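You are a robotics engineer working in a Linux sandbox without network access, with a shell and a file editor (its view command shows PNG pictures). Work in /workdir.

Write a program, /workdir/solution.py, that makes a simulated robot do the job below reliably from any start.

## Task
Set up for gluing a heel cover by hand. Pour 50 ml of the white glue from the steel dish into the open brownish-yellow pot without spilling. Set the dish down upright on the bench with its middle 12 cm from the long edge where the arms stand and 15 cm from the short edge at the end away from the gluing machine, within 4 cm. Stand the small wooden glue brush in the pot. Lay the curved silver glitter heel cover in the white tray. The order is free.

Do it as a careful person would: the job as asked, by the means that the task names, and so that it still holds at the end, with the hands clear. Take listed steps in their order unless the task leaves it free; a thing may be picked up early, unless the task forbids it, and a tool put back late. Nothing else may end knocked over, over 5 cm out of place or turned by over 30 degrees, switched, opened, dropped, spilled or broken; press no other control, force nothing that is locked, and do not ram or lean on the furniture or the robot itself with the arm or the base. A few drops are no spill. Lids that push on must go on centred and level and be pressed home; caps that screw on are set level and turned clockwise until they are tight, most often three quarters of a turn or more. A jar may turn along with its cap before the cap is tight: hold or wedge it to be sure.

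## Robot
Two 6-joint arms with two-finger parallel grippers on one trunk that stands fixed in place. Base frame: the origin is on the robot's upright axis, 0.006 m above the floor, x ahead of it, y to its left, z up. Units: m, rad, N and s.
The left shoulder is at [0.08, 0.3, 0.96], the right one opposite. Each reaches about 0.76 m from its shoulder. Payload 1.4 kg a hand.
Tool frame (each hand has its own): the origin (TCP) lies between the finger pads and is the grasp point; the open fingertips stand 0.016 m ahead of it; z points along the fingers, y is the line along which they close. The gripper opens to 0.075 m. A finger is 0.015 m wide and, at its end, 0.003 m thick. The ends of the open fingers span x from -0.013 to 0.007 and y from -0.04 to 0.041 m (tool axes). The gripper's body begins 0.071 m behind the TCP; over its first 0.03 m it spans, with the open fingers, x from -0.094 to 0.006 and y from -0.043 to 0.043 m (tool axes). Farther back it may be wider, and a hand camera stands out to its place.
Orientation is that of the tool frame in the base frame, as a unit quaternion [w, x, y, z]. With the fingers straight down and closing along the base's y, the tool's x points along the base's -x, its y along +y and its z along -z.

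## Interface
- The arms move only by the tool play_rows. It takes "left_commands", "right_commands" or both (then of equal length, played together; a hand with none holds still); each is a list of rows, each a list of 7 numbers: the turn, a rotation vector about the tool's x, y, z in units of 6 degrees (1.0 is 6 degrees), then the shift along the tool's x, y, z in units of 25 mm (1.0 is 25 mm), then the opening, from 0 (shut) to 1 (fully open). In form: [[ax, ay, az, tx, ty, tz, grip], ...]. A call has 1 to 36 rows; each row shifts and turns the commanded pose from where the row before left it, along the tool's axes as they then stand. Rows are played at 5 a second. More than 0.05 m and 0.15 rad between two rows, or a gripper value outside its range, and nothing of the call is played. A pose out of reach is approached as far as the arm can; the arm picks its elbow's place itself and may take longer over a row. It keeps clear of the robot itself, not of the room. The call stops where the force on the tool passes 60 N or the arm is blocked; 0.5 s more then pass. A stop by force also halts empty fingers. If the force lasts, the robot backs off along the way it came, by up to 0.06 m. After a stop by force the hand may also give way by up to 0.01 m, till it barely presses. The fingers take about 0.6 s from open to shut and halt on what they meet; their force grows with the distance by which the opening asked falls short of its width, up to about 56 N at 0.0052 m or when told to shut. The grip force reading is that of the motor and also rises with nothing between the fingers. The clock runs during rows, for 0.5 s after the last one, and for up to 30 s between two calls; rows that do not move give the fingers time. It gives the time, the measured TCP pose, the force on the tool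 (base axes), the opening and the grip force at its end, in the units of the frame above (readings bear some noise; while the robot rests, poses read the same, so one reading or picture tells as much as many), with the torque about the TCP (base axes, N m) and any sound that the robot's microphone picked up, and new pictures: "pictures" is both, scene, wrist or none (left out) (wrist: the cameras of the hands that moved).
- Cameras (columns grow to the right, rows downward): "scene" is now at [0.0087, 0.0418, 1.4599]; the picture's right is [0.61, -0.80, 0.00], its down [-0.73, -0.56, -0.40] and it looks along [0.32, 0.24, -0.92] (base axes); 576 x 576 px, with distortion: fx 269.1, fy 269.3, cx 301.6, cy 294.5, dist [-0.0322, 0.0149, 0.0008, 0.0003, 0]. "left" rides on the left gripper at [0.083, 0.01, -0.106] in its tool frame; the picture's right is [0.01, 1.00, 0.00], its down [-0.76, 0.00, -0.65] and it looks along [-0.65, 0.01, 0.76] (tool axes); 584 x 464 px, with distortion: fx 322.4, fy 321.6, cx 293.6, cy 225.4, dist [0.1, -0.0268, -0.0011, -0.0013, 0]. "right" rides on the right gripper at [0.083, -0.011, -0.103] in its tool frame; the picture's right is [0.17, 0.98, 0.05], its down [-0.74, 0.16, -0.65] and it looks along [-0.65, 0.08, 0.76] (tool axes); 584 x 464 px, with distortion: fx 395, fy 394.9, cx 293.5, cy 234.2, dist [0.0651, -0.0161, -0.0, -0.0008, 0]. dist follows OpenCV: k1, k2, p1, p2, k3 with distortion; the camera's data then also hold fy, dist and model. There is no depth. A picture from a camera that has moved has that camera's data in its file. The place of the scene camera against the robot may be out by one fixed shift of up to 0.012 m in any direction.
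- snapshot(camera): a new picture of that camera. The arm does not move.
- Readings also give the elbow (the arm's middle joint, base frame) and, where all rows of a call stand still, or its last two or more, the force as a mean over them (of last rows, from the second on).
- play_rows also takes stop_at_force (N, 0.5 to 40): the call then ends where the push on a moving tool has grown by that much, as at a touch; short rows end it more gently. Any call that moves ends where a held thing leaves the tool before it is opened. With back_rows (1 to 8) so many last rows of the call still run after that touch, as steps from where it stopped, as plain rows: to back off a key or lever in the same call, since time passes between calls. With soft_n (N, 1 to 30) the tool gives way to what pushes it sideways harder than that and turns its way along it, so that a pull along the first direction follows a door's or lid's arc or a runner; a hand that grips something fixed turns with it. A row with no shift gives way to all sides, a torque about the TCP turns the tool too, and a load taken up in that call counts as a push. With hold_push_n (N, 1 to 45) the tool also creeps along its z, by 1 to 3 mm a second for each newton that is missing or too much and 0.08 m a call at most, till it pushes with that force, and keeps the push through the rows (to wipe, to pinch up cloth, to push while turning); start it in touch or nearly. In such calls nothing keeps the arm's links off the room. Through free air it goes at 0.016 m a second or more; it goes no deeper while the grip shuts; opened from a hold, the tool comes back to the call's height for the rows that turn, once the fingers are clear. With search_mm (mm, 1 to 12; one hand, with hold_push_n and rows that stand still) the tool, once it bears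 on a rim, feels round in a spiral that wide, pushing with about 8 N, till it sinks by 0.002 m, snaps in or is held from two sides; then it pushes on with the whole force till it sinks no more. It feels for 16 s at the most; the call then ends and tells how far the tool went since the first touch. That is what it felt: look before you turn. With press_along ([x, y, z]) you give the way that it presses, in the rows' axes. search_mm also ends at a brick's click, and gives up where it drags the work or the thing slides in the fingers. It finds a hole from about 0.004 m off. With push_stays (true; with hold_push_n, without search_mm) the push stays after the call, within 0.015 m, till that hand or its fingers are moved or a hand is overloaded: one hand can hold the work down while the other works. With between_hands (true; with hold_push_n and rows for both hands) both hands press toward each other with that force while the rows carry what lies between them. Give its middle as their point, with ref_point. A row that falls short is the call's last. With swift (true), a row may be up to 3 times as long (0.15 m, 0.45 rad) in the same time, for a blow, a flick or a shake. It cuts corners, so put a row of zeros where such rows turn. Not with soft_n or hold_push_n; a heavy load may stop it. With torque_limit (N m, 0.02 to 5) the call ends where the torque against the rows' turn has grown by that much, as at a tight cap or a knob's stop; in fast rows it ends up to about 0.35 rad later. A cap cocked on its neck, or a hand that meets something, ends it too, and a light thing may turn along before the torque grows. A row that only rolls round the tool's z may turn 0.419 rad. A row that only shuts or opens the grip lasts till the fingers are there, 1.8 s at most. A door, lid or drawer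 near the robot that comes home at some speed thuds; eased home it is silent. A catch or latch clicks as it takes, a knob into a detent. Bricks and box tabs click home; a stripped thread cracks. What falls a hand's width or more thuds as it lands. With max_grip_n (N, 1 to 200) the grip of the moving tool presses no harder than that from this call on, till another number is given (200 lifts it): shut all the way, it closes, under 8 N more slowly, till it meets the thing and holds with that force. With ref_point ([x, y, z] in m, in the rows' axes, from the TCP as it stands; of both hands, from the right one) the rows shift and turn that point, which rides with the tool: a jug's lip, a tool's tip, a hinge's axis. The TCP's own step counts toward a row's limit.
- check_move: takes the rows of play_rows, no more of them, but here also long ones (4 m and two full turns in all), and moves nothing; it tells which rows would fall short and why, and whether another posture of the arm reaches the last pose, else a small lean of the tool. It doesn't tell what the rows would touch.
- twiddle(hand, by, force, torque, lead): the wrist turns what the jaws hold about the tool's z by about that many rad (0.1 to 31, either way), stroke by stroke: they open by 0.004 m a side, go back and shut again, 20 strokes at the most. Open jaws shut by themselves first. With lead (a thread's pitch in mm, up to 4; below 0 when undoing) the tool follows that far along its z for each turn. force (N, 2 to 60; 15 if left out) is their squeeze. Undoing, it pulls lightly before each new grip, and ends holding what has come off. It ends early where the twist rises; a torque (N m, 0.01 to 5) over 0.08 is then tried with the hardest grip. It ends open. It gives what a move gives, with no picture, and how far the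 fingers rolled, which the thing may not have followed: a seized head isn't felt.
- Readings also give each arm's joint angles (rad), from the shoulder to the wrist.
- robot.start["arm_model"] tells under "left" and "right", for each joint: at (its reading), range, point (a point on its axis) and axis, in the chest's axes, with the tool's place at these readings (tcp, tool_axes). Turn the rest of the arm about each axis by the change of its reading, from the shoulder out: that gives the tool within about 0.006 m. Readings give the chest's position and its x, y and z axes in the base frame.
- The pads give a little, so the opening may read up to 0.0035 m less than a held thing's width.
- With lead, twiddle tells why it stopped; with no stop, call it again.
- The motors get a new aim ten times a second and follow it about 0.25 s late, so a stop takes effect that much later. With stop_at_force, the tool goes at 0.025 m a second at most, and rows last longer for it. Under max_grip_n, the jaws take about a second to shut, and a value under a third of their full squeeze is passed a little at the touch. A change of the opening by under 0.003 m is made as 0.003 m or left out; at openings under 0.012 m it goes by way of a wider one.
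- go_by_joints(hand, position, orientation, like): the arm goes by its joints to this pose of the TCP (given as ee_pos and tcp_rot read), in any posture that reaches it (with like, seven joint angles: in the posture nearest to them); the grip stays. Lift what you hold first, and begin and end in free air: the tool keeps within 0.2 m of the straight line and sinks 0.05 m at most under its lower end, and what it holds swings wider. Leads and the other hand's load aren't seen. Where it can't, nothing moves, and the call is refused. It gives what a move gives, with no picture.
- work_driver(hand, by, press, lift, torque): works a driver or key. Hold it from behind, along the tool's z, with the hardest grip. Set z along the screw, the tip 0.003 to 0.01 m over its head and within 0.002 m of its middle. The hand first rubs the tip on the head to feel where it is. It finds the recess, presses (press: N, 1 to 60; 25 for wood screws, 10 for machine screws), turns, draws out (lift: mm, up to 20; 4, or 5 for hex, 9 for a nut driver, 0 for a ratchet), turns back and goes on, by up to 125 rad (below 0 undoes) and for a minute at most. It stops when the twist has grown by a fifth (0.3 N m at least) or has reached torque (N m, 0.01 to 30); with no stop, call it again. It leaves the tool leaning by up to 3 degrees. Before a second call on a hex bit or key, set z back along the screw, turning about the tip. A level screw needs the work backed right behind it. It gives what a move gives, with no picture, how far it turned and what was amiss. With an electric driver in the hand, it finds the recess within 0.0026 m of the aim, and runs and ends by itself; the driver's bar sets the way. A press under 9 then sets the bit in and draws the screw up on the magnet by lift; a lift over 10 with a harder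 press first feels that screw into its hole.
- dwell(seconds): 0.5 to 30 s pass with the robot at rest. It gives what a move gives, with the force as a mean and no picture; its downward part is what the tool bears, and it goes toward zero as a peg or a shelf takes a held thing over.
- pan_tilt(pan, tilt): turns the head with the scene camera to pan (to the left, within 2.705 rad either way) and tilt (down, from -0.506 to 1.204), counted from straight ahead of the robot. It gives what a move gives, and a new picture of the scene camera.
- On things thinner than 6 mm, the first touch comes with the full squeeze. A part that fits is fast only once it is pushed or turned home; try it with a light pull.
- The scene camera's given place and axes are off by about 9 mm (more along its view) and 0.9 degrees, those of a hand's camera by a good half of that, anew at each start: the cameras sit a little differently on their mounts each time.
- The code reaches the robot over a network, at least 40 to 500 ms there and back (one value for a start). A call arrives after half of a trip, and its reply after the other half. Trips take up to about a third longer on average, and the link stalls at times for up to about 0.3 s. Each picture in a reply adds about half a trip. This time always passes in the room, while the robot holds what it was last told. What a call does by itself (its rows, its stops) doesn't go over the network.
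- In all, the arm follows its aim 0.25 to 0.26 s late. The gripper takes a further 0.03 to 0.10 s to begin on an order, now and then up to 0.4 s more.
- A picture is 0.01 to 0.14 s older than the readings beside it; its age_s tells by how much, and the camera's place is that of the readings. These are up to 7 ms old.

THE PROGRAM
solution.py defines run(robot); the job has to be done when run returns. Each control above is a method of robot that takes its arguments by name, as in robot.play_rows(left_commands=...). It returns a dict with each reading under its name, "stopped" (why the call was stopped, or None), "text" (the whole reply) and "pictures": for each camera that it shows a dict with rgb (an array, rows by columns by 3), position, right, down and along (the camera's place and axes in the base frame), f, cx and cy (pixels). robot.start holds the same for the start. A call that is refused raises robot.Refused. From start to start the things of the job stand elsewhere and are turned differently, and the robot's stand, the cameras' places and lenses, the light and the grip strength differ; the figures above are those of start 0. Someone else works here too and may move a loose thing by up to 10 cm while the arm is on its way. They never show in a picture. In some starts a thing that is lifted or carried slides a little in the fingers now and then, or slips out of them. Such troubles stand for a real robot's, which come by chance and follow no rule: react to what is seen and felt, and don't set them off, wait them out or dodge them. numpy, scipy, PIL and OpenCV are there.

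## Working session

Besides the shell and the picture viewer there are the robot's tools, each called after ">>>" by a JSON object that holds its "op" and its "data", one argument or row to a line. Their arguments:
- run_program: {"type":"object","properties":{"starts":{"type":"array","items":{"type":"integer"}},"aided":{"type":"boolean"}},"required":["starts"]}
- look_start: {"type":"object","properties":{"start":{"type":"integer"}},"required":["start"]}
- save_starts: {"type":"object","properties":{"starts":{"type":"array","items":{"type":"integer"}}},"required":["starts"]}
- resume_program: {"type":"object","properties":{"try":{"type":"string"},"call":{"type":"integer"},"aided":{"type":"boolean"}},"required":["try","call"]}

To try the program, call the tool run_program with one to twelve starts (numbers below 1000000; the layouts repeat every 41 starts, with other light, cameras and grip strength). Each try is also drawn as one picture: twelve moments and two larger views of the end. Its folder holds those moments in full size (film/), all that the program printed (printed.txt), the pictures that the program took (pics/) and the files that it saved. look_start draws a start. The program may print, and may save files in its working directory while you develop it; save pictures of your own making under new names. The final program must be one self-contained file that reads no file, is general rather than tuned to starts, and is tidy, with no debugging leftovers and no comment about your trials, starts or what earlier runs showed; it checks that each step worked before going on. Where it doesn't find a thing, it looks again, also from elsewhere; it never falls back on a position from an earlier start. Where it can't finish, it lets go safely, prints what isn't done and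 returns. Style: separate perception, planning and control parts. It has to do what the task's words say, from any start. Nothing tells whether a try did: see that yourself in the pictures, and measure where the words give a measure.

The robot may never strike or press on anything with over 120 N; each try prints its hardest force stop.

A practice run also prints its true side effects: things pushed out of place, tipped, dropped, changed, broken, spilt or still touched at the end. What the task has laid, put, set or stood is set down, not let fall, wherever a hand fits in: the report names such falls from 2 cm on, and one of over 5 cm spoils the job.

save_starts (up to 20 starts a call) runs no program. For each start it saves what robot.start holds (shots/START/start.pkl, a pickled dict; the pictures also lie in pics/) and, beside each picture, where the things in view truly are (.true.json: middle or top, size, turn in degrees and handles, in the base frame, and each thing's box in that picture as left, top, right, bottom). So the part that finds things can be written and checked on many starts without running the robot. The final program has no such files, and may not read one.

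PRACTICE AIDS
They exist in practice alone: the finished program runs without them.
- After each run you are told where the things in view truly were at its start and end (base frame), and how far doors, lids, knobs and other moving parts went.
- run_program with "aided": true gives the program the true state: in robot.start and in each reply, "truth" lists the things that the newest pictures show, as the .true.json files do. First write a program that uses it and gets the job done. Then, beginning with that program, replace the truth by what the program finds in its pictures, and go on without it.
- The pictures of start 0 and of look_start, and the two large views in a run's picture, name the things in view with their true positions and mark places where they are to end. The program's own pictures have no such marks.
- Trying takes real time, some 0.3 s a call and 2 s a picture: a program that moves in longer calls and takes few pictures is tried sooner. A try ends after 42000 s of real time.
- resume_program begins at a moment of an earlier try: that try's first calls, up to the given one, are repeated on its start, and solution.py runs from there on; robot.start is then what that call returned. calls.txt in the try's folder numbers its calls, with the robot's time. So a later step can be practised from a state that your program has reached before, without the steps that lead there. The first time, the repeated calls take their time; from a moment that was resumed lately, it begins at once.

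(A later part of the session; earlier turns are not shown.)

>>> {"op": "run_program", "data": {
  "starts": [29,16,7,44],
  "aided": true
}}

```text
start 29: the program ran to its end; ended at 414 s after 257 calls; force stops 0; side effects: glue pot tipped; spilled 51 ml or g; glue pot was pushed out of place; glue pot is still touched; something was spilt; picture: runs/019_start29/film.png
truly, at the start (base frame, m): steel glue dish middle [0.605, -0.14, 0.754], turned 139.0 degrees; yellow glue pot middle [0.423, -0.092, 0.775], turned 0.0 degrees; bench back strip top [0.25, 0.107, 0.734], turned 139.0 degrees; glue brush middle [0.536, -0.217, 0.739], turned -76.0 degrees; long glitter heel cover middle [0.362, -0.003, 0.734], its own corners [[0.392, 0.021, 0.734], [0.364, 0.069, 0.734], [0.316, -0.059, 0.734], [0.369, -0.041, 0.734]], 100% lying open; white work tray middle [0.192, 0.103, 0.748], turned 139.0 degrees; rubber stamp middle [0.384, 0.253, 0.773], turned 140.0 degrees; batch card middle [0.28, 0.318, 0.742], turned 148.0 degrees; glued block of batch cards middle [0.281, 0.312, 0.739], turned 141.0 degrees; tally sheet middle [0.358, 0.425, 0.747], its own corners [[0.464, 0.443, 0.746], [0.376, 0.532, 0.746], [0.251, 0.408, 0.746], [0.339, 0.319, 0.746]], 100% lying open; tally book middle [0.369, 0.436, 0.741], turned 135.0 degrees; large shoe heel middle [0.458, 0.216, 0.746], turned 73.0 degrees; yellow pull ring middle [0.276, 0.477, 0.736], turned 147.0 degrees; small shoe heel middle [0.476, 0.133, 0.743], turned -16.0 degrees; glue pot lid middle [0.271, 0.544, 0.738], turned 139.0 degrees; large shoe heel middle [0.543, 0.425, 0.759], turned 115.0 degrees
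truly, at the end (base frame, m): steel glue dish middle [0.667, -0.273, 0.754], turned 88.0 degrees; yellow glue pot middle [0.478, 0.057, 1.16], turned 42.0 degrees; bench back strip top [0.25, 0.107, 0.734], turned 139.0 degrees; glue brush middle [0.434, -0.192, 0.739], turned 85.0 degrees; long glitter heel cover middle [0.194, 0.102, 0.747], its own corners [[0.198, 0.071, 0.748], [0.234, 0.083, 0.741], [0.172, 0.155, 0.738], [0.168, 0.1, 0.738]], 82% lying open; white work tray middle [0.192, 0.103, 0.748], turned 139.0 degrees; tally sheet middle [0.358, 0.425, 0.747], its own corners [[0.464, 0.443, 0.746], [0.376, 0.532, 0.746], [0.251, 0.408, 0.746], [0.339, 0.319, 0.746]], 100% lying open; tally book middle [0.369, 0.436, 0.741], turned 135.0 degrees; batch card middle [0.28, 0.318, 0.742], turned 148.0 degrees; yellow pull ring middle [0.276, 0.477, 0.736], turned 147.0 degrees; glued block of batch cards middle [0.281, 0.312, 0.739], turned 141.0 degrees; rubber stamp middle [0.384, 0.253, 0.773], turned 140.0 degrees; glue pot lid middle [0.271, 0.544, 0.738], turned 139.0 degrees; large shoe heel middle [0.543, 0.425, 0.759], turned 115.0 degrees; medium shoe heel middle [0.508, 0.486, 0.745], turned 59.0 degrees; wooden mallet middle [0.186, 0.586, 0.786], turned -160.0 degrees
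[  7   22.2] scale 0.994 true 0.9765 head [  1.6  -6.9 -20.9] cam [] goal [ 0.6557 -0.2609  0.7207]
[ 50   85.3] RECOVER Trouble('the cover slides away under the fingers')
Done: laying the heel cover in the tray.
[160  261.6] poured 50.0
[181  300.0] poured stock 50.8
Done: pouring 50 ml of glue into the pot.
Done: setting the dish down by the bench's corner.
Done: standing the brush in the pot.
[256  414.0] dumped 5.8
wall 1249 clock 414.0 calls 258

start 16: the program ran to its end; ended at 482 s after 299 calls; force stops 0; side effects: glue pot tipped; spilled 61 ml or g; glue pot was pushed out of place; glue pot is still touched; glue brush is still touched; something was spilt; picture: runs/019_start16/film.png
truly, at the start (base frame, m): steel glue dish middle [0.654, -0.255, 0.78], turned 61.0 degrees; yellow glue pot middle [0.499, -0.097, 0.802], turned -145.0 degrees; bench back strip top [0.293, 0.069, 0.76], turned 135.0 degrees; glue brush middle [0.594, -0.182, 0.765], turned 46.0 degrees; long glitter heel cover middle [0.4, -0.051, 0.761], its own corners [[0.433, -0.028, 0.76], [0.406, 0.023, 0.76], [0.35, -0.105, 0.761], [0.405, -0.09, 0.76]], 100% lying open; white work tray middle [0.218, 0.124, 0.775], turned -46.0 degrees; batch card middle [0.336, 0.282, 0.769], turned 144.0 degrees; glued block of batch cards middle [0.337, 0.276, 0.765], turned 137.0 degrees; rubber stamp middle [0.432, 0.204, 0.8], turned 124.0 degrees; tally sheet middle [0.422, 0.387, 0.773], its own corners [[0.532, 0.398, 0.773], [0.448, 0.495, 0.773], [0.312, 0.376, 0.773], [0.396, 0.28, 0.773]], 100% lying open; tally book middle [0.434, 0.397, 0.767], turned 131.0 degrees; yellow pull ring middle [0.342, 0.445, 0.762], turned 143.0 degrees; large shoe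 heel middle [0.551, 0.235, 0.772], turned 9.0 degrees; large shoe heel middle [0.611, 0.376, 0.786], turned 112.0 degrees; glue pot lid middle [0.341, 0.514, 0.764], turned 135.0 degrees; small shoe heel middle [0.506, 0.101, 0.769], turned -1.0 degrees
truly, at the end (base frame, m): steel glue dish middle [0.692, -0.324, 0.78], turned 72.0 degrees; yellow glue pot middle [0.617, -0.028, 1.265], turned -76.0 degrees; bench back strip top [0.293, 0.069, 0.76], turned 135.0 degrees; glue brush middle [0.604, -0.041, 1.245], turned 46.0 degrees; long glitter heel cover middle [0.223, 0.124, 0.769], its own corners [[0.226, 0.094, 0.764], [0.281, 0.107, 0.764], [0.194, 0.179, 0.765], [0.193, 0.122, 0.765]], 96% lying open; white work tray middle [0.218, 0.124, 0.775], turned -46.0 degrees; yellow pull ring middle [0.342, 0.445, 0.762], turned 143.0 degrees; tally sheet middle [0.422, 0.387, 0.773], its own corners [[0.532, 0.398, 0.773], [0.448, 0.495, 0.773], [0.312, 0.376, 0.773], [0.396, 0.28, 0.773]], 100% lying open; batch card middle [0.336, 0.282, 0.769], turned 144.0 degrees; tally book middle [0.434, 0.397, 0.767], turned 131.0 degrees; glue pot lid middle [0.341, 0.514, 0.764], turned 135.0 degrees; glued block of batch cards middle [0.337, 0.276, 0.765], turned 137.0 degrees; wooden mallet middle [0.256, 0.562, 0.813], turned -164.0 degrees; tangle of rubber bands middle [0.209, 0.559, 0.779], turned 150.0 degrees; rubber stamp middle [0.432, 0.204, 0.8], turned 124.0 degrees; tangle of rubber bands middle [0.239, 0.611, 0.779], turned 150.0 degrees
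[  7   17.3] scale 1.0095 true 1.0 head [ 4.7 -8.5 -2.5] cam [] goal [ 0.6779 -0.3297  0.7573]
Done: laying the heel cover in the tray.
[115  201.4] poured 50.0
[123  220.8] RECOVER Trouble("a move is out of the right arm's reach")
[150  265.5] poured stock 61.5
[150  265.5] RECOVER Trouble('about 62 ml are in the pot')
[153  268.9] poured stock 61.5
[153  268.9] RECOVER Trouble('about 62 ml are in the pot')
[156  272.5] poured stock 61.5
[156  272.5] RECOVER Trouble('about 62 ml are in the pot')
[159  275.9] poured stock 61.5
[159  275.9] RECOVER Trouble('about 62 ml are in the pot')
[162  279.6] poured stock 61.5
[162  279.6] RECOVER Trouble('about 62 ml are in the pot')
Not done: pouring 50 ml of glue into the pot: about 62 ml are in the pot.
Done: setting the dish down by the bench's corner.
[226  367.6] RECOVER Moved('the brush is not where it was')
Done: standing the brush in the pot.
[298  481.6] dumped 5.1
wall 1569 clock 481.6 calls 300

start 7: the program ran to its end; ended at 462 s after 293 calls; force stops 0; side effects: glue pot tipped; spilled 55 ml or g; glue pot was pushed out of place; glue pot is still touched; something was spilt; picture: runs/019_start7/film.png
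truly, at the start (base frame, m): steel glue dish middle [0.612, -0.222, 0.795], turned -31.0 degrees; yellow glue pot middle [0.565, -0.107, 0.818], turned 131.0 degrees; bench back strip top [0.321, 0.062, 0.774], turned 131.0 degrees; glue brush middle [0.462, -0.156, 0.779], turned 18.0 degrees; long glitter heel cover middle [0.422, -0.068, 0.775], its own corners [[0.457, -0.047, 0.775], [0.434, 0.006, 0.775], [0.367, -0.121, 0.775], [0.425, -0.109, 0.775]], 100% lying open; white work tray middle [0.236, 0.118, 0.79], turned -79.0 degrees; batch card middle [0.38, 0.277, 0.784], turned 140.0 degrees; glued block of batch cards middle [0.38, 0.271, 0.78], turned 133.0 degrees; tally sheet middle [0.476, 0.379, 0.788], its own corners [[0.589, 0.383, 0.788], [0.51, 0.487, 0.788], [0.362, 0.375, 0.788], [0.442, 0.271, 0.788]], 100% lying open; tally book middle [0.489, 0.389, 0.782], turned 127.0 degrees; rubber stamp middle [0.475, 0.177, 0.816], turned 127.0 degrees; yellow pull ring middle [0.397, 0.444, 0.777], turned 139.0 degrees; large shoe heel middle [0.575, 0.204, 0.787], turned 53.0 degrees; glue pot lid middle [0.401, 0.515, 0.779], turned 131.0 degrees; large shoe heel middle [0.669, 0.354, 0.801], turned 108.0 degrees; small shoe heel middle [0.56, 0.058, 0.784], turned -23.0 degrees
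truly, at the end (base frame, m): steel glue dish middle [0.703, -0.381, 0.795], turned -35.0 degrees; yellow glue pot middle [0.727, -0.16, 1.229], turned -56.0 degrees; bench back strip top [0.321, 0.062, 0.774], turned 131.0 degrees; glue brush middle [0.666, -0.158, 0.779], turned -59.0 degrees; long glitter heel cover middle [0.249, 0.126, 0.783], its own corners [[0.231, 0.096, 0.78], [0.285, 0.073, 0.779], [0.265, 0.19, 0.78], [0.224, 0.149, 0.779]], 100% lying open; white work tray middle [0.236, 0.118, 0.79], turned -79.0 degrees; yellow pull ring middle [0.397, 0.444, 0.777], turned 139.0 degrees; wooden mallet middle [0.318, 0.57, 0.829], turned -168.0 degrees; batch card middle [0.38, 0.277, 0.784], turned 140.0 degrees; glue pot lid middle [0.401, 0.515, 0.779], turned 131.0 degrees; tally sheet middle [0.476, 0.379, 0.788], its own corners [[0.589, 0.383, 0.788], [0.51, 0.487, 0.788], [0.362, 0.375, 0.788], [0.442, 0.271, 0.788]], 100% lying open; glued block of batch cards middle [0.38, 0.271, 0.78], turned 133.0 degrees; tangle of rubber bands middle [0.269, 0.57, 0.794], turned 146.0 degrees; tally book middle [0.489, 0.389, 0.782], turned 127.0 degrees; tangle of rubber bands middle [0.303, 0.621, 0.794], turned 146.0 degrees; tangle of rubber bands middle [0.198, 0.618, 0.794], turned 146.0 degrees
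[  7   22.0] scale 1.0286 true 1.0273 head [-1.1 13.6 -5.1] cam [] goal [ 0.7057 -0.3949  0.7729]
Done: laying the heel cover in the tray.
[107  187.5] poured 50.0
[108  193.6] RECOVER Trouble('no way to set the dish down')
[128  225.7] poured stock 53.2
Done: pouring 50 ml of glue into the pot.
[150  254.6] RECOVER Trouble('no way to set the dish down')
[187  305.0] RECOVER Trouble("a move is out of the right arm's reach")
Done: setting the dish down by the bench's corner.
Done: standing the brush in the pot.
[292  461.9] dumped 6.9
wall 1803 clock 461.9 calls 294

start 44: the program ran to its end; ended at 438 s after 244 calls; force stops 0; side effects: glue pot tipped; spilled 55 ml or g; glue pot was pushed out of place; glue pot is still touched; something was spilt; picture: runs/019_start44/film.png
truly, at the start (base frame, m): steel glue dish middle [0.712, -0.189, 0.778], turned -103.0 degrees; yellow glue pot middle [0.613, -0.088, 0.8], turned 50.0 degrees; bench back strip top [0.35, 0.069, 0.757], turned 141.0 degrees; glue brush middle [0.525, -0.189, 0.762], turned 103.0 degrees; long glitter heel cover middle [0.472, -0.041, 0.758], its own corners [[0.503, -0.014, 0.757], [0.471, 0.035, 0.757], [0.427, -0.101, 0.758], [0.481, -0.08, 0.757]], 100% lying open; white work tray middle [0.309, 0.058, 0.772], turned -47.0 degrees; batch card middle [0.372, 0.291, 0.766], turned 150.0 degrees; glued block of batch cards middle [0.373, 0.284, 0.762], turned 143.0 degrees; tally sheet middle [0.448, 0.406, 0.77], its own corners [[0.558, 0.429, 0.77], [0.463, 0.518, 0.77], [0.338, 0.384, 0.77], [0.433, 0.295, 0.77]], 100% lying open; tally book middle [0.459, 0.418, 0.764], turned 137.0 degrees; rubber stamp middle [0.497, 0.177, 0.798], turned 111.0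 degrees; yellow pull ring middle [0.36, 0.457, 0.76], turned 149.0 degrees; large shoe heel middle [0.559, 0.235, 0.77], turned 14.0 degrees; glue pot lid middle [0.352, 0.527, 0.762], turned 141.0 degrees; medium shoe heel middle [0.579, 0.502, 0.768], turned 71.0 degrees; small shoe heel middle [0.601, 0.121, 0.767], turned 1.0 degrees
truly, at the end (base frame, m): steel glue dish middle [0.77, -0.29, 0.778], turned -158.0 degrees; yellow glue pot middle [0.686, 0.078, 1.212], turned -29.0 degrees; bench back strip top [0.35, 0.069, 0.757], turned 141.0 degrees; glue brush middle [0.603, -0.051, 0.762], turned 6.0 degrees; long glitter heel cover middle [0.311, 0.058, 0.766], its own corners [[0.309, 0.09, 0.762], [0.252, 0.078, 0.762], [0.334, -0.001, 0.762], [0.344, 0.057, 0.762]], 98% lying open; white work tray middle [0.309, 0.058, 0.772], turned -47.0 degrees; yellow pull ring middle [0.36, 0.457, 0.76], turned 149.0 degrees; batch card middle [0.372, 0.291, 0.766], turned 150.0 degrees; tally sheet middle [0.448, 0.406, 0.77], its own corners [[0.558, 0.429, 0.77], [0.463, 0.518, 0.77], [0.338, 0.384, 0.77], [0.433, 0.295, 0.77]], 100% lying open; glued block of batch cards middle [0.373, 0.284, 0.762], turned 143.0 degrees; tally book middle [0.459, 0.418, 0.764], turned 137.0 degrees; glue pot lid middle [0.352, 0.527, 0.762], turned 141.0 degrees; wooden mallet middle [0.261, 0.567, 0.812], turned -158.0 degrees; tangle of rubber bands middle [0.213, 0.558, 0.777], turned 156.0 degrees; tangle of rubber bands middle [0.238, 0.614, 0.777], turned 156.0 degrees; rubber stamp middle [0.497, 0.177, 0.798], turned 111.0 degrees
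[  7   23.2] scale 1.0108 true 1.0205 head [10.3  4.9  8.8] cam [[-0.4, -0.3, -1.4]] goal [ 0.7878 -0.2957  0.7658]
Done: laying the heel cover in the tray.
[ 70  127.5] RECOVER Moved('the dish is not where it was')
[ 82  164.4] RECOVER Moved('the dish is not where it was')
[139  272.7] poured 50.0
[159  311.9] poured stock 50.0
Done: pouring 50 ml of glue into the pot.
Done: setting the dish down by the bench's corner.
Done: standing the brush in the pot.
[243  437.3] dumped 5.9
wall 1433 clock 437.3 calls 245
```

```bash
cd /workdir && for s in 29 16 7 44; do echo "=== $s"; grep -E "aim off|hold |note dish|poured|RECOVER|!!|watch|plan_dish|=====" runs/019_start$s/trace.txt | awk '/pouring 50/{f=1} /standing the brush/{f=0} f' | cut -c1-190 | head -48; done
```

```text
=== 29
[112  186.5] ===== pouring 50 ml of glue into the pot
[114  189.7] note dish [ 0.607 -0.139  0.729] d 0.23 sup 0.99 lev 23.0 ml 81.8 shore 0.85 err [  2.2   1.4 -25.5] [-1.6  1.4]
[119  198.1] watch offset [ 12.2   6.  -26.2] cam []
[119  198.1] plan_dish (1.11, 17, False) 1.9s
[125  208.2] note dish [ 0.607 -0.138  0.732] d 0.19 sup 0.88 lev 22.4 ml 85.2 shore 0.47 err [  1.6   1.6 -21.6] [-1.6  2.4]
[130  213.8] note dish [ 0.608 -0.14   0.732] d 0.17 sup 0.91 lev 22.4 ml 85.5 shore 0.49 err [  2.8  -0.2 -22.2] [-1.8  2.3]
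[140  225.8] hold 26.9 axis [ 5.9 -4.6] g 5.2 trim [ 6.8  4.  13.1] lag [-0.9 -0.8  1.2]
[142  228.8] hold 26.2 axis [ 1.9 -1.2] g 5.2 trim [ 6.8  4.  13.1] lag [ 1.7 -1.8 -2.1]
[145  233.5] hold 29.5 axis [-0.4  0.9] g 5.2 trim [ 3.6  6.1 10.9] lag [0.3 0.  0.3]
[148  238.8] aim off [-14.1   1.2  -1.9] tilt [25. 24.  0.  0.] lag [-0.7  0.8 -0. ] sup 0.90
[150  241.0] aim off [-14.3   2.2  -1.3] tilt [25. 24.  0.  0.] lag [-0.5 -0.3  1.1] sup 0.90
[152  246.5] aim off [-14.1   1.8  -3.1] tilt [35.2 34.  39.   2. ] lag [-1.5  0.2  0.8] sup 0.85
[154  250.5] aim off [-13.8   1.2  -4.2] tilt [37.7 36.2 40.9  3.3] lag [-0.7  0.3  2.1] sup 0.86
[156  254.0] aim off [-13.6   0.6  -5.4] tilt [40.5 39.5 43.8  3.8] lag [-1.   1.8  1.2] sup 0.87
[158  256.7] aim off [-13.1  -0.2  -6.4] tilt [41.7 40.8 44.7  3.9] lag [-0.9  1.2  1.9] sup 0.88
[160  261.6] aim off [-13.2   0.1  -6.4] tilt [43.1 41.9 45.7  3.8] lag [-0.6  0.9  0.8] sup 0.90
[160  261.6] poured 50.0
[164  274.2] hold 27.3 axis [-2.1 -1.9] g 4.9 trim [1.3 1.6 3.4] lag [-2.5 -0.4  6.3]
[181  300.0] note dish [ 0.671 -0.267  0.736] d 0.22 sup 0.97 lev 32.6 ml 30.2 shore 0.82 err [  4.2   5.7 -17.6] [-2.5  2.5]
[181  300.0] poured stock 50.8
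[181  300.0] ===== setting the dish down by the bench's corner
[183  302.2] note dish [ 0.67  -0.27   0.737] d 0.22 sup 0.95 lev 32.7 ml 30.0 shore 0.87 err [  3.4   3.4 -17.4] [-2.7  2.3]
=== 16
[ 66  115.7] ===== pouring 50 ml of glue into the pot
[ 68  119.9] note dish [ 0.654 -0.252  0.772] d 0.22 sup 0.97 lev 22.8 ml 86.9 shore 0.80 err [ 0.1  2.6 -8.2] [-2.7 -0.4]
[ 72  127.6] watch offset [16.4 11.6 -4.7] cam []
[ 72  127.6] plan_dish (1.03, 17, False) 1.7s
[ 76  137.7] note dish [ 0.655 -0.256  0.767] d 0.21 sup 0.96 lev 22.5 ml 88.7 shore 0.50 err [  1.5  -1.5 -12.8] [-1.6  1.8]
[ 78  139.9] note dish [ 0.655 -0.256  0.767] d 0.2 sup 0.97 lev 22.5 ml 88.9 shore 0.51 err [  1.4  -1.5 -13.1] [-1.7  1.8]
[ 80  142.4] note dish [ 0.656 -0.257  0.768] d 0.18 sup 0.92 lev 22.5 ml 89.0 shore 0.42 err [  1.6  -1.5 -12.4] [-1.5  1.6]
[ 91  156.5] hold 23.0 axis [ 0.1 -6. ] g 5.5 trim [7.9 0.5 7.6] lag [0.1 0.2 2.2]
[ 93  159.6] hold 24.1 axis [1.1 1. ] g 5.5 trim [2.8 0.2 2.7] lag [-3.4 -3.6 -3.6]
[ 98  167.6] hold 22.7 axis [-0.1 -0.4] g 5.5 trim [ 4.5  7.7 12.8] lag [0.8 0.6 4. ]
[102  174.4] aim off [-5.3 -2.8 -5.3] tilt [25.  24.1  0.   0. ] lag [-0.4  1.7 -1. ] sup 0.84
[105  178.4] aim off [-5.3 -3.  -5.6] tilt [25.  24.1  0.   0. ] lag [-1.   1.2  0.7] sup 0.85
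[107  184.6] aim off [-5.9 -2.1 -6.4] tilt [34.5 33.3  0.   0. ] lag [ 1.9 -1.3  1.7] sup 0.82
[109  189.2] aim off [-5.7 -2.  -6.7] tilt [38.8 37.7  0.   0. ] lag [ 2.  -0.9  2.9] sup 0.83
[111  193.6] aim off [-5.5 -2.3 -7.1] tilt [42.2 40.7 47.6  2. ] lag [ 3.3 -0.1  4.6] sup 0.87
[113  196.3] aim off [-5.6 -2.4 -7.3] tilt [42.6 41.4 41.6  1.1] lag [ 2.4 -1.4  4.1] sup 0.88
[115  201.4] aim off [-5.  -2.5 -7.5] tilt [44.5 43.  44.   1.1] lag [ 2.8 -0.7  4.7] sup 0.87
[115  201.4] poured 50.0
[119  214.4] hold 20.8 axis [ 2.6 -1.9] g 5.5 trim [0. 0. 0.] lag [-8.  -0.9 -3.8]
[123  220.8] !! follow Trouble a move is out of the right arm's reach
[123  220.8] RECOVER Trouble("a move is out of the right arm's reach")
[124  220.8] hold 21.6 axis [-5.5  1.8] g 5.5 trim [0. 0. 0.] lag [ 7.7 -1.2 12.1]
[130  230.0] !! follow Trouble a move is out of the right arm's reach
[133  236.4] hold 23.6 axis [7.7 6.3] g 5.5 trim [0. 0. 0.] lag [-6.4 -4.3 -2.6]
[147  256.2] ===== pouring 50 ml of glue into the pot
[150  265.5] note dish [ 0.667 -0.258  0.773] d 0.21 sup 0.98 lev 34.2 ml 23.4 shore 0.97 err [ 0.6  4.6 -6.7] [-2.8 -1. ]
[150  265.5] poured stock 61.5
[150  265.5] !! do Trouble about 62 ml are in the pot
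[150  265.5] RECOVER Trouble('about 62 ml are in the pot')
[151  267.8] ===== pouring 50 ml of glue into the pot
[153  268.9] note dish [ 0.666 -0.259  0.773] d 0.2 sup 0.98 lev 34.1 ml 24.1 shore 0.97 err [ 0.2  4.4 -7.4] [-2.6 -1.1]
[153  268.9] poured stock 61.5
[153  268.9] !! do Trouble about 62 ml are in the pot
[153  268.9] RECOVER Trouble('about 62 ml are in the pot')
[154  271.3] ===== pouring 50 ml of glue into the pot
[156  272.5] note dish [ 0.666 -0.258  0.772] d 0.21 sup 0.99 lev 34.1 ml 24.1 shore 0.97 err [-0.2  4.8 -8. ] [-2.7 -0.9]
[156  272.5] poured stock 61.5
[156  272.5] !! do Trouble about 62 ml are in the pot
[156  272.5] RECOVER Trouble('about 62 ml are in the pot')
[157  274.8] ===== pouring 50 ml of glue into the pot
[159  275.9] note dish [ 0.666 -0.258  0.772] d 0.21 sup 0.95 lev 34.0 ml 24.6 shore 0.90 err [-0.1  4.6 -7.8] [-2.6 -0.8]
[159  275.9] poured stock 61.5
[159  275.9] !! do Trouble about 62 ml are in the pot
[159  275.9] RECOVER Trouble('about 62 ml are in the pot')
[160  278.4] ===== pouring 50 ml of glue into the pot
[162  279.6] note dish [ 0.666 -0.258  0.772] d 0.21 sup 0.94 lev 34.0 ml 24.6 shore 0.89 err [-0.1  4.5 -8.3] [-2.6 -0.9]
[162  279.6] poured stock 61.5
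[162  279.6] !! do Trouble about 62 ml are in the pot
=== 7
[ 59  108.6] ===== pouring 50 ml of glue into the pot
[ 61  112.2] note dish [ 0.608 -0.225  0.789] d 0.22 sup 0.99 lev 25.4 ml 75.6 shore 0.98 err [-4.4 -2.8 -6.1] [-0.1 -3. ]
[ 65  119.6] watch offset [ 5.8  5.  -3.4] cam []
[ 65  119.6] plan_dish (1.42, 17, False) 1.5s
[ 69  128.4] note dish [ 0.614 -0.225  0.794] d 0.19 sup 0.93 lev 24.8 ml 79.8 shore 0.42 err [ 2.2 -3.  -1.2] [1.4 0.3]
[ 72  131.7] note dish [ 0.614 -0.226  0.794] d 0.19 sup 0.91 lev 24.8 ml 79.4 shore 0.43 err [ 2.5 -4.2 -1.3] [1.4 0.3]
[ 75  135.1] note dish [ 0.614 -0.224  0.794] d 0.17 sup 0.90 lev 24.9 ml 79.1 shore 0.45 err [ 2.3 -1.9 -1.2] [1.3 0.4]
[ 84  146.3] hold 27.3 axis [ 3.2 -6.8] g 5.3 trim [6.1 0.4 9.5] lag [-0.1  0.  -1.8]
[ 86  149.2] hold 27.7 axis [ 3.4 -0.4] g 5.0 trim [6.1 0.4 9.5] lag [ 0.2 -1.  -2.7]
[ 91  155.5] hold 25.9 axis [ 3.  -1.7] g 5.0 trim [2.6 5.1 7.7] lag [0.4 0.2 3. ]
[ 94  161.9] aim off [ 0.1 -1.2 -1. ] tilt [27.9 27.   0.   0. ] lag [-0.7  1.2 -0.7] sup 0.80
[ 97  165.9] aim off [ 0.3 -2.5 -2. ] tilt [27.9 27.1  0.   0. ] lag [-1.3  1.  -0. ] sup 0.85
[ 99  171.5] aim off [-0.7  2.2 -0.8] tilt [38.6 37.1  0.   0. ] lag [ 1.3 -0.1  0.2] sup 0.82
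[101  176.3] aim off [-0.3  1.4 -1.6] tilt [44.  42.9 49.4  2. ] lag [2.  0.8 1.8] sup 0.90
[103  179.4] aim off [-0.1  1.  -2.9] tilt [46.  45.1 51.   4. ] lag [1.7 0.8 1.6] sup 0.91
[105  181.9] aim off [-0.7  0.5 -3.2] tilt [46.4 45.1 51.4  5.2] lag [1.5 0.8 1.9] sup 0.82
[107  187.5] aim off [ 0.  -0.7 -4.1] tilt [47.4 46.3 52.7  5.8] lag [2.8 0.2 0.9] sup 0.96
[107  187.5] poured 50.0
[108  193.6] !! do Trouble no way to set the dish down
[108  193.6] RECOVER Trouble('no way to set the dish down')
[111  198.6] hold 24.6 axis [-0.8  1.7] g 4.9 trim [2.1 0.5 4.3] lag [-3.   0.8 -4.7]
[125  217.4] ===== pouring 50 ml of glue into the pot
[128  225.7] note dish [ 0.615 -0.227  0.789] d 0.22 sup 0.96 lev 35.0 ml 20.4 shore 1.00 err [-4.2 -0.5 -5.9] [-0.2 -3.2]
[128  225.7] poured stock 53.2
[128  225.7] ===== setting the dish down by the bench's corner
[130  227.9] note dish [ 0.615 -0.228  0.79 ] d 0.21 sup 0.92 lev 34.8 ml 21.5 shore 0.91 err [-3.8 -1.3 -5.4] [ 0.  -3.5]
[130  227.9] plan_dish (0.06, 17, False) 0.2s
[134  236.7] note dish [ 0.62  -0.231  0.794] d 0.2 sup 0.94 lev 34.2 ml 25.2 shore 0.47 err [ 1.2 -3.5 -0.8] [1.8 0.1]
[137  239.8] note dish [ 0.621 -0.232  0.794] d 0.19 sup 0.96 lev 34.2 ml 25.0 shore 0.51 err [ 1.7 -5.1 -1. ] [1.7 0.3]
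[139  242.1] note dish [ 0.621 -0.232  0.794] d 0.17 sup 0.94 lev 34.2 ml 25.2 shore 0.47 err [ 1.8 -5.3 -1.3] [1.6 0.2]
[150  254.6] hold 20.0 axis [  1.  -10.9] g 5.5 trim [ 7.7  0.4 12.2] lag [ 1.1 -0.3  0.5]
[150  254.6] !! do Trouble no way to set the dish down
[150  254.6] RECOVER Trouble('no way to set the dish down')
[151  254.6] hold 18.9 axis [ -2.4 -12.7] g 5.5 trim [ 7.7  0.4 12.2] lag [ 1.1 -0.3  0.5]
[163  271.1] ===== setting the dish down by the bench's corner
[165  276.3] note dish [ 0.62  -0.241  0.789] d 0.22 sup 0.97 lev 35.0 ml 20.4 shore 1.00 err [-4.4  0.4 -6.2] [-0.4 -3. ]
[165  276.3] plan_dish (0.03, 17, False) 0.2s
[169  281.4] note dish [ 0.623 -0.246  0.79 ] d 0.19 sup 0.82 lev 34.8 ml 21.9 shore 0.46 err [-1.3 -4.7 -5. ] [ 1.7 -2.1]
[171  283.7] note dish [ 0.622 -0.245  0.788] d 0.19 sup 0.76 lev 35.3 ml 19.2 shore 0.48 err [-1.7 -4.1 -6.6] [ 1.2 -2.9]
[176  289.4] note dish [ 0.624 -0.244  0.789] d 0.17 sup 0.73 lev 35.0 ml 20.6 shore 0.40 err [-0.2 -3.4 -6.3] [ 1.4 -2.8]
[186  302.0] hold 31.1 axis [-2.1  4.8] g 5.5 trim [ 7.5  1.8 11.2] lag [ 1.1 -0.4 -0.6]
[187  305.0] !! follow Trouble a move is out of the right arm's reach
[187  305.0] RECOVER Trouble("a move is out of the right arm's reach")
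[188  305.0] hold 31.6 axis [ 1.1 -0.2] g 4.8 trim [0. 0. 0.] lag [-4.8  0.8 -5.3]
[200  322.1] ===== setting the dish down by the bench's corner
[202  324.1] note dish [ 0.624 -0.235  0.789] d 0.23 sup 0.97 lev 35.2 ml 19.5 shore 0.98 err [-4.5 -0.5 -6. ] [-0.  -3.2]
[202  324.1] plan_dish (0.04, 17, False) 0.2s
[206  329.2] note dish [ 0.627 -0.239  0.788] d 0.19 sup 0.78 lev 35.4 ml 18.6 shore 0.47 err [-1.7 -4.9 -7.4] [ 1.8 -3. ]
=== 44
[ 58  100.2] ===== pouring 50 ml of glue into the pot
[ 60  105.9] note dish [ 0.703 -0.183  0.786] d 0.21 sup 0.97 lev 23.0 ml 86.0 shore 0.80 err [-8.5  5.6  8. ] [-3.8 -5.8]
[ 65  117.8] watch offset [-8.1 25.2 16.7] cam []
[ 65  117.8] plan_dish (2.54, 51, False) 1.4s
[ 70  127.5] !! home_in Moved the dish is not where it was
[ 70  127.5] RECOVER Moved('the dish is not where it was')
[ 71  136.1] ===== pouring 50 ml of glue into the pot
[ 74  143.4] note dish [ 0.707 -0.187  0.788] d 0.22 sup 0.97 lev 23.2 ml 85.0 shore 0.93 err [-5.2  2.3  9.6] [-3.6 -6.2]
[ 78  155.9] watch offset [-4.7 24.2 19.2] cam []
[ 78  155.9] plan_dish (2.44, 51, False) 1.8s
[ 82  164.4] !! home_in Moved the dish is not where it was
[ 82  164.4] RECOVER Moved('the dish is not where it was')
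[ 83  174.1] ===== pouring 50 ml of glue into the pot
[ 86  181.5] note dish [ 0.708 -0.187  0.789] d 0.21 sup 1.00 lev 23.2 ml 84.9 shore 0.99 err [-4.1  1.8 11.4] [-3.5 -6.6]
[ 90  193.8] watch offset [-4.1 23.7 19.2] cam []
[ 90  193.8] plan_dish (2.28, 51, False) 1.9s
[ 94  202.3] note dish [ 0.713 -0.189  0.791] d 0.19 sup 0.88 lev 22.3 ml 90.4 shore 0.31 err [ 0.7 -0.5 12.9] [-4.1 -6.3]
[ 97  208.1] note dish [ 0.712 -0.189  0.793] d 0.18 sup 0.90 lev 22.3 ml 90.4 shore 0.00 err [-0.4  0.1 14.5] [-4.2 -6.2]
[102  213.3] note dish [ 0.711 -0.189  0.791] d 0.17 sup 0.85 lev 22.3 ml 90.4 shore 0.00 err [-0.8 -0.3 13.3] [-3.9 -6.1]
[115  228.5] hold 23.3 axis [-2.1 -0.4] g 4.7 trim [ 7.8  2.  15.1] lag [1.  0.5 5. ]
[117  231.3] hold 22.3 axis [2.6 0.2] g 4.7 trim [0. 0. 0.] lag [-4.  -3.6 -8.4]
[121  237.2] hold 21.3 axis [3.  1.1] g 4.7 trim [3.8 3.8 8.6] lag [-0.7  0.4  1.4]
[125  244.1] aim off [  2.6 -17.2  -5.9] tilt [25.4 23.7  0.   0. ] lag [-0.1  0.7 -0. ] sup 0.83
[129  249.1] aim off [  2.4 -18.4  -6.6] tilt [25.4 24.3  0.   0. ] lag [-0.9 -0.8  0.1] sup 0.84
[131  255.2] aim off [  1.2 -18.1  -7. ] tilt [35.3 33.3 35.5  1.1] lag [ 0.1 -2.1 -6.2] sup 0.81
[133  259.5] aim off [  0.1 -18.1  -6.8] tilt [39.2 37.2 39.2  1.5] lag [ 1.8 -2.  -5. ] sup 0.74
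[135  263.6] aim off [ -0.8 -18.4  -6.6] tilt [42.3 40.3 42.1  1.6] lag [ 2.4 -1.5 -4.6] sup 0.77
[137  267.2] aim off [ -1.5 -18.4  -6.5] tilt [44.4 42.6 44.2  1.6] lag [ 2.4 -1.  -3.5] sup 0.75
[139  272.7] aim off [ -1.7 -18.7  -6.5] tilt [45.6 43.6 45.3  1.7] lag [ 2.4 -1.3 -3.5] sup 0.73
[139  272.7] poured 50.0
[143  286.5] hold 25.2 axis [-1.3  3.1] g 4.7 trim [ 2.  -0.3  6.4] lag [-4.1  2.7  0.1]
[159  311.9] note dish [ 0.767 -0.279  0.799] d 0.21 sup 0.91 lev 32.0 ml 34.9 shore 0.72 err [-2.9 10.9 20.9] [-3.9 -3.1]
[159  311.9] poured stock 50.0
[159  311.9] ===== setting the dish down by the bench's corner
[161  314.2] note dish [ 0.767 -0.275  0.798] d 0.2 sup 0.91 lev 31.8 ml 36.3 shore 0.64 err [-3.1 14.7 19.7] [-3.4 -2.7]
```

```bash
cd /workdir && cat src/20_vessel.py
```

```text
# ---- the dish and the pot ---------------------------------------------------
RIM, MOUTH, SIDE, GLUE = range(4)      # kinds of edge; the mouth is the rim's inner one


class Vessel:
    """An open, tapered, round vessel: the middle of its rim, its axis and its glue level."""

    def __init__(self, shape, scale, centre, axis=UP, level=None):
        self.shape, self.scale = shape, scale
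        self.centre, self.axis = np.array(centre, float), unit(axis)
        self.level = level          # the glue's depth under the rim, at scale 1

    @property
    def p(self):
        return self.centre

    @property
    def foot(self):
        return self.centre - self.axis * self.height

    @property
    def radius(self):
        return self.shape.top * self.scale

    @property
    def height(self):
        return self.shape.height * self.scale

    @property
    def flare(self):
        return (self.shape.top - self.shape.foot) / self.shape.height

    @property
    def frame(self):
        return Pose(self.centre, turn_onto(UP, self.axis))

    def but(self, **changes):
        other = copy.copy(self)
        other.__dict__.update(changes)
        return other

    def shifted(self, by):
        return self.but(centre=self.centre + by)

    def carried(self, pose):
        return self.but(centre=pose.to_world(self.centre), axis=pose.R @ self.axis)

    def rescaled(self, scale, eye):
        """The vessel of another size that looks the same from the eye."""
        return self.but(scale=scale, centre=eye + (self.centre - eye) * scale / self.scale)

    def wall(self, angle, depth, inset=0.0):
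        """Points on the wall, by their angle round the axis and depth under the rim."""
        angle, depth = np.broadcast_arrays(angle, depth)
        radius = self.shape.top - inset - self.flare * depth
        local = np.stack([radius * np.cos(angle), radius * np.sin(angle), -depth], -1)
        return self.frame.to_world(local * self.scale)

    def hull(self, margin=0.0, count=16):
        angle = np.linspace(0, 2 * np.pi, count, endpoint=False)
        depth = np.array([-margin, self.shape.height / 2, self.shape.height + margin])
        return self.wall(angle[:, None], depth, -margin).reshape(-1, 3)

    def _under(self, surface):
        """ml under a surface, given as its height over the rim along one diameter."""
        inner = self.shape.top - self.shape.wall
        x, y = np.meshgrid(*[np.linspace(-inner, inner, 121)] * 2)
        floor = np.maximum(-self.shape.depth, (np.hypot(x, y) - inner) / self.flare)
        return np.maximum(surface(x / inner) - floor, 0).mean() * (2 * inner * 121 / 120) ** 2 \
            * self.scale ** 3 * 1e6

    def content(self):
        """ml of glue in it."""
        return self._under(lambda x: -self.level)

    def capacity(self, tilt, head=0.0):
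        """ml that stay in it at a tilt, if the glue stands `head` over the lip."""
        inner = self.shape.top - self.shape.wall
        return self._under(lambda x: (x - 1) * inner * math.tan(tilt) + head / math.cos(tilt))

    def edges(self, eye):
        """The edges seen from the eye: rows of kind, angle, depth and the way that the edge runs."""
        eye = self.frame.to_local(eye) / self.scale
        top, height = self.shape.top, self.shape.height
        angle = np.linspace(0, 2 * np.pi, 120, endpoint=False)
        out = np.c_[np.cos(angle), np.sin(angle)]
        facing = out @ eye[:2] - top - self.flare * eye[2]      # > 0 where the outside shows
        rows = [(RIM, a, 0, 0.01, 0) for a in (angle[facing < 0] if self.shape is POT else angle)]
        if self.shape is POT:
            rows += [(MOUTH, a, 0, 0.01, 0) for a in angle]
        if self.shape is POT and facing.max() > 0:
            rows += [(SIDE, a, height, 0.01, 0) for a in angle[facing > 0]]
            spread = math.acos((top + self.flare * eye[2]) / np.linalg.norm(eye[:2]))
            rows += [(SIDE, bearing(eye) + s * spread, d, 0, -s * 0.0004)
                     for s in (-1, 1) for d in np.linspace(0.05, 0.95, 18) * height]
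        if self.level is not None and eye[2] > 0:
            shore = out * (top - self.shape.wall - self.flare * self.level)
            through = shore + (eye[:2] - shore) * self.level / (eye[2] + self.level)
            clear = np.linalg.norm(through, axis=1) < top - 0.004
            rows += [(GLUE, a, 0, 0.01, 0) for a in angle[clear]]
        return np.array(rows)

    def trace(self, view, edges, up=None):
        """Pixels and outward normals of edges; the glue lies square to `up`, else to the axis."""
        kind, angle, depth, by_angle, by_depth = edges.T
        angle, depth = np.r_[angle, angle + by_angle], np.r_[depth, depth + by_depth]
        glue = np.tile(kind == GLUE, 2)
        if glue.any():
            normal = UP if up is None else up @ self.frame.R
            lean = (normal[0] * np.cos(angle) + normal[1] * np.sin(angle)) / normal[2]
            shore = (self.level + lean * (self.shape.top - self.shape.wall)) / (1 + lean * self.flare)
            depth = np.where(glue, shore, depth)
        inset = np.tile(np.isin(kind, (MOUTH, GLUE)), 2) * self.shape.wall
        here, ahead = np.split(view.project(self.wall(angle, depth, inset)), 2)
        along = unit(ahead - here)
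        return here, np.c_[-along[:, 1], along[:, 0]]


class VesselFinder:
    """Fits a vessel's outline to the edges in a view."""

    def __init__(self, view):
        self.view = view
        self.tone = tones(blur(view.rgb, 0.6))
        self.colour = blur(view.rgb, 0.6) / 255

    def contrast(self, vessel, kind, pixels, normals, step):
        """How much the picture looks like each edge there, from 0 to 1."""
        inner = sample(self.colour, pixels - normals * step)
        outer = sample(self.colour, pixels + normals * step)
        change = inner - outer
        if vessel.shape is POT:
            rim = (change[..., 0] * 0.7 - change[..., 2]) * 2.5
        else:
            rim = np.linalg.norm(change, axis=-1) * 0.5 + abs(change[..., 0] - change[..., 2])
        mouth = np.maximum(-change[..., 0], change[..., 2])       # before shade, or before glue
        value = np.maximum(np.select([kind == GLUE, kind == MOUTH], [change.mean(-1), mouth], rim), 0)
        return value / (value + 0.05) * self.view.shows(pixels)

    def search(self, guess, reach, up, sizes=7):
        """Slide and size the outline in the picture to where it fits best."""
        view, eye = self.view, self.view.pose.p
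        distance = np.linalg.norm(guess.centre - eye)
        edges = guess.edges(eye)[::3]
        pixels, normals = guess.trace(view, edges, up)
        middle = view.project(guess.centre)
        span = reach / distance * view.lens[0, 0]
        step = max(1.5, span / 22)
        shifts = np.array(list(itertools.product(np.arange(-span, span + step, step), repeat=2)))
        best = (-1, None, None)
        for size in (np.arange(sizes) - sizes // 2) / 3 * min(0.09, reach / distance) + 1:
            moved = middle + (pixels - middle) * size + shifts[:, None]
            score = self.contrast(guess, edges[:, 0], moved, normals, step + 0.5).mean(1)
            score *= 0.5 + self.filled(guess, middle, size, shifts)
            if score.max() > best[0]:
                best = (score.max(), shifts[score.argmax()], size)
        return guess.but(centre=eye + view.rays(middle + best[1])[0] * distance / best[2])

    def filled(self, guess, middle, size, shifts):
        """The share of the outline's inside that has the vessel's colour."""
        inside = guess.wall(np.linspace(0, 2 * np.pi, 12, endpoint=False), 0.0, guess.shape.top * 0.45)
        pixels = middle + (self.view.project(inside) - middle) * size + shifts[:, None]
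        tone = sample(self.tone, pixels) - np.median(self.tone[self.view.hidden == 0], axis=0)
        if guess.shape is POT:
            return (tone[..., 2] < -0.4).mean(1)
        return ((tone[..., 0] > -0.1) & (tone[..., 2] > -0.15)).mean(1)

    def support(self, vessel):
        """The share of a vessel's unhidden edges that show about where they should."""
        vessel = self.search(vessel, 0.005, None, sizes=1)
        edges = vessel.edges(self.view.pose.p)
        pixels, normals = vessel.trace(self.view, edges)
        clear = self.contrast(vessel, edges[:, 0], pixels, normals, 2.0) > 0.5
        return (clear.sum() + 5) / (self.view.shows(pixels).sum() + 5)

    def find(self, guess, reach=0.03, up=None, lean=radians(6)):
        """The vessel near a guess, or None.  Its axis may differ by about `lean`."""
        if not self.view.shows(self.view.project(guess.hull())).any():
            return None
        vessel = self.search(guess, reach, up)
        if reach > 0.012:
            vessel = self.search(vessel, 0.008, up)
        size = vessel.radius / np.linalg.norm(vessel.centre - self.view.pose.p) * self.view.lens[0, 0]
        for width in np.minimum((6, 5, 4, 3, 2, 2), max(size * 0.1, 2)):
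            edges = vessel.edges(self.view.pose.p)
            pixels, normals = vessel.trace(self.view, edges, up)
            shown = self.view.shows(pixels)
            offsets = np.arange(-width, width + 0.01, 0.125)
            strength = self.contrast(vessel, edges[:, 0], pixels + offsets[:, None, None] * normals,
                                     normals, 1.2)
            peak = (strength * (1 - 0.15 * (offsets[:, None] / 6) ** 2)).argmax(0)
            good = shown & (strength.max(0) > 0.2) & (abs(offsets[peak]) < width - 0.2)
            if good.sum() < 30:
                return None
            seen = pixels + offsets[peak, None] * normals
            vessel, miss = self.settle(vessel, guess, lean, up, edges[good], seen[good], normals[good])
        vessel.support = (miss < 1.0).sum() / max(shown.sum(), 0.6 * len(edges))
        vessel.shore = (miss < 1.0)[edges[good, 0] == GLUE].sum() / 120
        return vessel if vessel.support > 0.5 else None

    def settle(self, vessel, guess, lean, up, edges, seen, normals):
        """The least-squares fit of a vessel to edge pixels, and how far it misses each."""
        axes = vessel.frame.R[:, :2]

        def changed(x):
            level = None if vessel.level is None else vessel.level + x[5] * 1e-3
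            return vessel.but(centre=vessel.centre + x[:3] * 1e-3,
                              axis=unit(vessel.axis + axes @ x[3:5] * 0.01), level=level)

        def misses(x):
            return ((changed(x).trace(self.view, edges, up)[0] - seen) * normals).sum(1)

        def residuals(x):
            miss = misses(x)
            return np.r_[miss / (1 + (miss / 0.7) ** 2) ** 0.375,
                         (changed(x).axis - guess.axis) / lean, x[5] * 0.02]

        x = least_squares(residuals, np.zeros(6), method="lm", max_nfev=100, xtol=1e-3).x
        return changed(x), abs(misses(x))

    def opening(self, vessel):
        """The tones seen through a vessel's opening, on a grid over its rim."""
        x, y = np.meshgrid(*[np.linspace(-1, 1, 48)] * 2)
        points = vessel.frame.to_world(np.stack([x, y, 0 * x], -1) * vessel.radius)
        return blur(sample(self.tone, self.view.project(points)), 1.0), np.hypot(x, y) < 0.88

    def find_level(self, vessel, up=None):
        """The depth at which the glue's edge shows best on the wall."""
        levels = np.arange(0.3, 1.0, 0.01) * vessel.shape.depth
        scores = []
        for level in levels:
            trial = vessel.but(level=level)
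            edges = trial.edges(self.view.pose.p)
            edges = edges[edges[:, 0] == GLUE]
            if len(edges) < 8:
                scores.append(0)
                continue
            pixels, normals = trial.trace(self.view, edges, up)
            scores.append(self.contrast(trial, edges[:, 0], pixels, normals, 1.5).sum() / (len(edges) + 20))
        return levels[np.argmax(scores)]

    def find_filled(self, guess, reach=0.03, up=None, lean=radians(6)):
        """As `find`, for a vessel whose glue level is not known."""
        found = []
        for level in {guess.level, None}:
            vessel = self.find(guess.but(level=level), reach, up, lean)
            if vessel is not None:
                found.append(self.find(vessel.but(level=self.find_level(vessel, up)), 0.003, up, lean))
        found = [v for v in found if v is not None and v.shore > 0.12]
        return max(found, key=lambda v: v.support, default=None)

    def find_again(self, known):
        """An upright vessel near its known place; its level is read anew if the view is steep enough."""
        if unit(self.view.pose.p - known.p)[2] > 0.6:
            return self.find(known) if known.level is None else self.find_filled(known)
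        found = self.find_best(known.but(level=None), 0.03, UP)       # in a flat view the outline depends on the height
        return found and found.but(level=known.level)

    def find_best(self, guess, reach, doubt=None):
        """As `find`, from several guesses along a direction: by default, the line of sight."""
        found = []
        doubt = unit(guess.p - self.view.pose.p) if doubt is None else doubt
        for thirds in (0, -1, 1, -2, 2):
            vessel = self.find(guess.shifted(doubt * reach * thirds / 3), reach)
            if vessel and np.linalg.norm(vessel.p - guess.p) < 1.5 * reach:
                found.append(vessel)
                if vessel.support > 0.85:
                    break
        return max(found, key=lambda v: v.support, default=None)

    def find_held(self, dish, pinch, across):
        """A dish whose wall is pinched at a point, as it has slid and turned about it."""
        eye = self.view.pose.p
        along = unit(np.cross(dish.axis, across))
        down = np.cross(along, across)
        edges = dish.but(level=None).edges(eye)[::2]
        near = (dish.wall(edges[:, 1], 0.0) - dish.p) @ (eye - dish.p) > dish.radius ** 2

        def moved(x):
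            spin = turn((across * x[2] + along * x[3]) * 0.02)
            return dish.but(centre=pinch + spin @ (dish.p - pinch) + (down * x[0] + across * x[1]) * 1e-3,
                            axis=spin @ dish.axis)

        def misfit(x, step):
            trial = moved(x).rescaled(dish.scale * (0.98 + 0.01 * x[4]), pinch)
            # Seen edge on, the far side of the rim would only count the near side again.
            weight = np.where(near, 1.0, np.clip(unit(eye - trial.p) @ trial.axis / 0.14, 0, 0.5))
            contrast = self.contrast(dish, edges[:, 0], *trial.trace(self.view, edges), step)
            return np.square(x) @ [2e-5, 6e-4, 2e-4, 4e-4, 4e-4] - (weight * contrast).mean()

        def refined(x):
            for step in (5, 2):
                x = minimize(misfit, x, (step,), method="Nelder-Mead",
                             options=dict(initial_simplex=x + np.eye(6, 5) * step / 2, xatol=0.2, fatol=0.003)).x
            return x

        trials = [np.array([slide, 0, pivot, 0, 0]) for slide in np.arange(-6, 25, 1.5) for pivot in range(-9, 10, 2)]
        trials = [np.zeros(5)] + sorted(trials, key=lambda x: misfit(x, 5))[:3]
        return moved(min(map(refined, trials), key=lambda x: misfit(x, 2)))
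```

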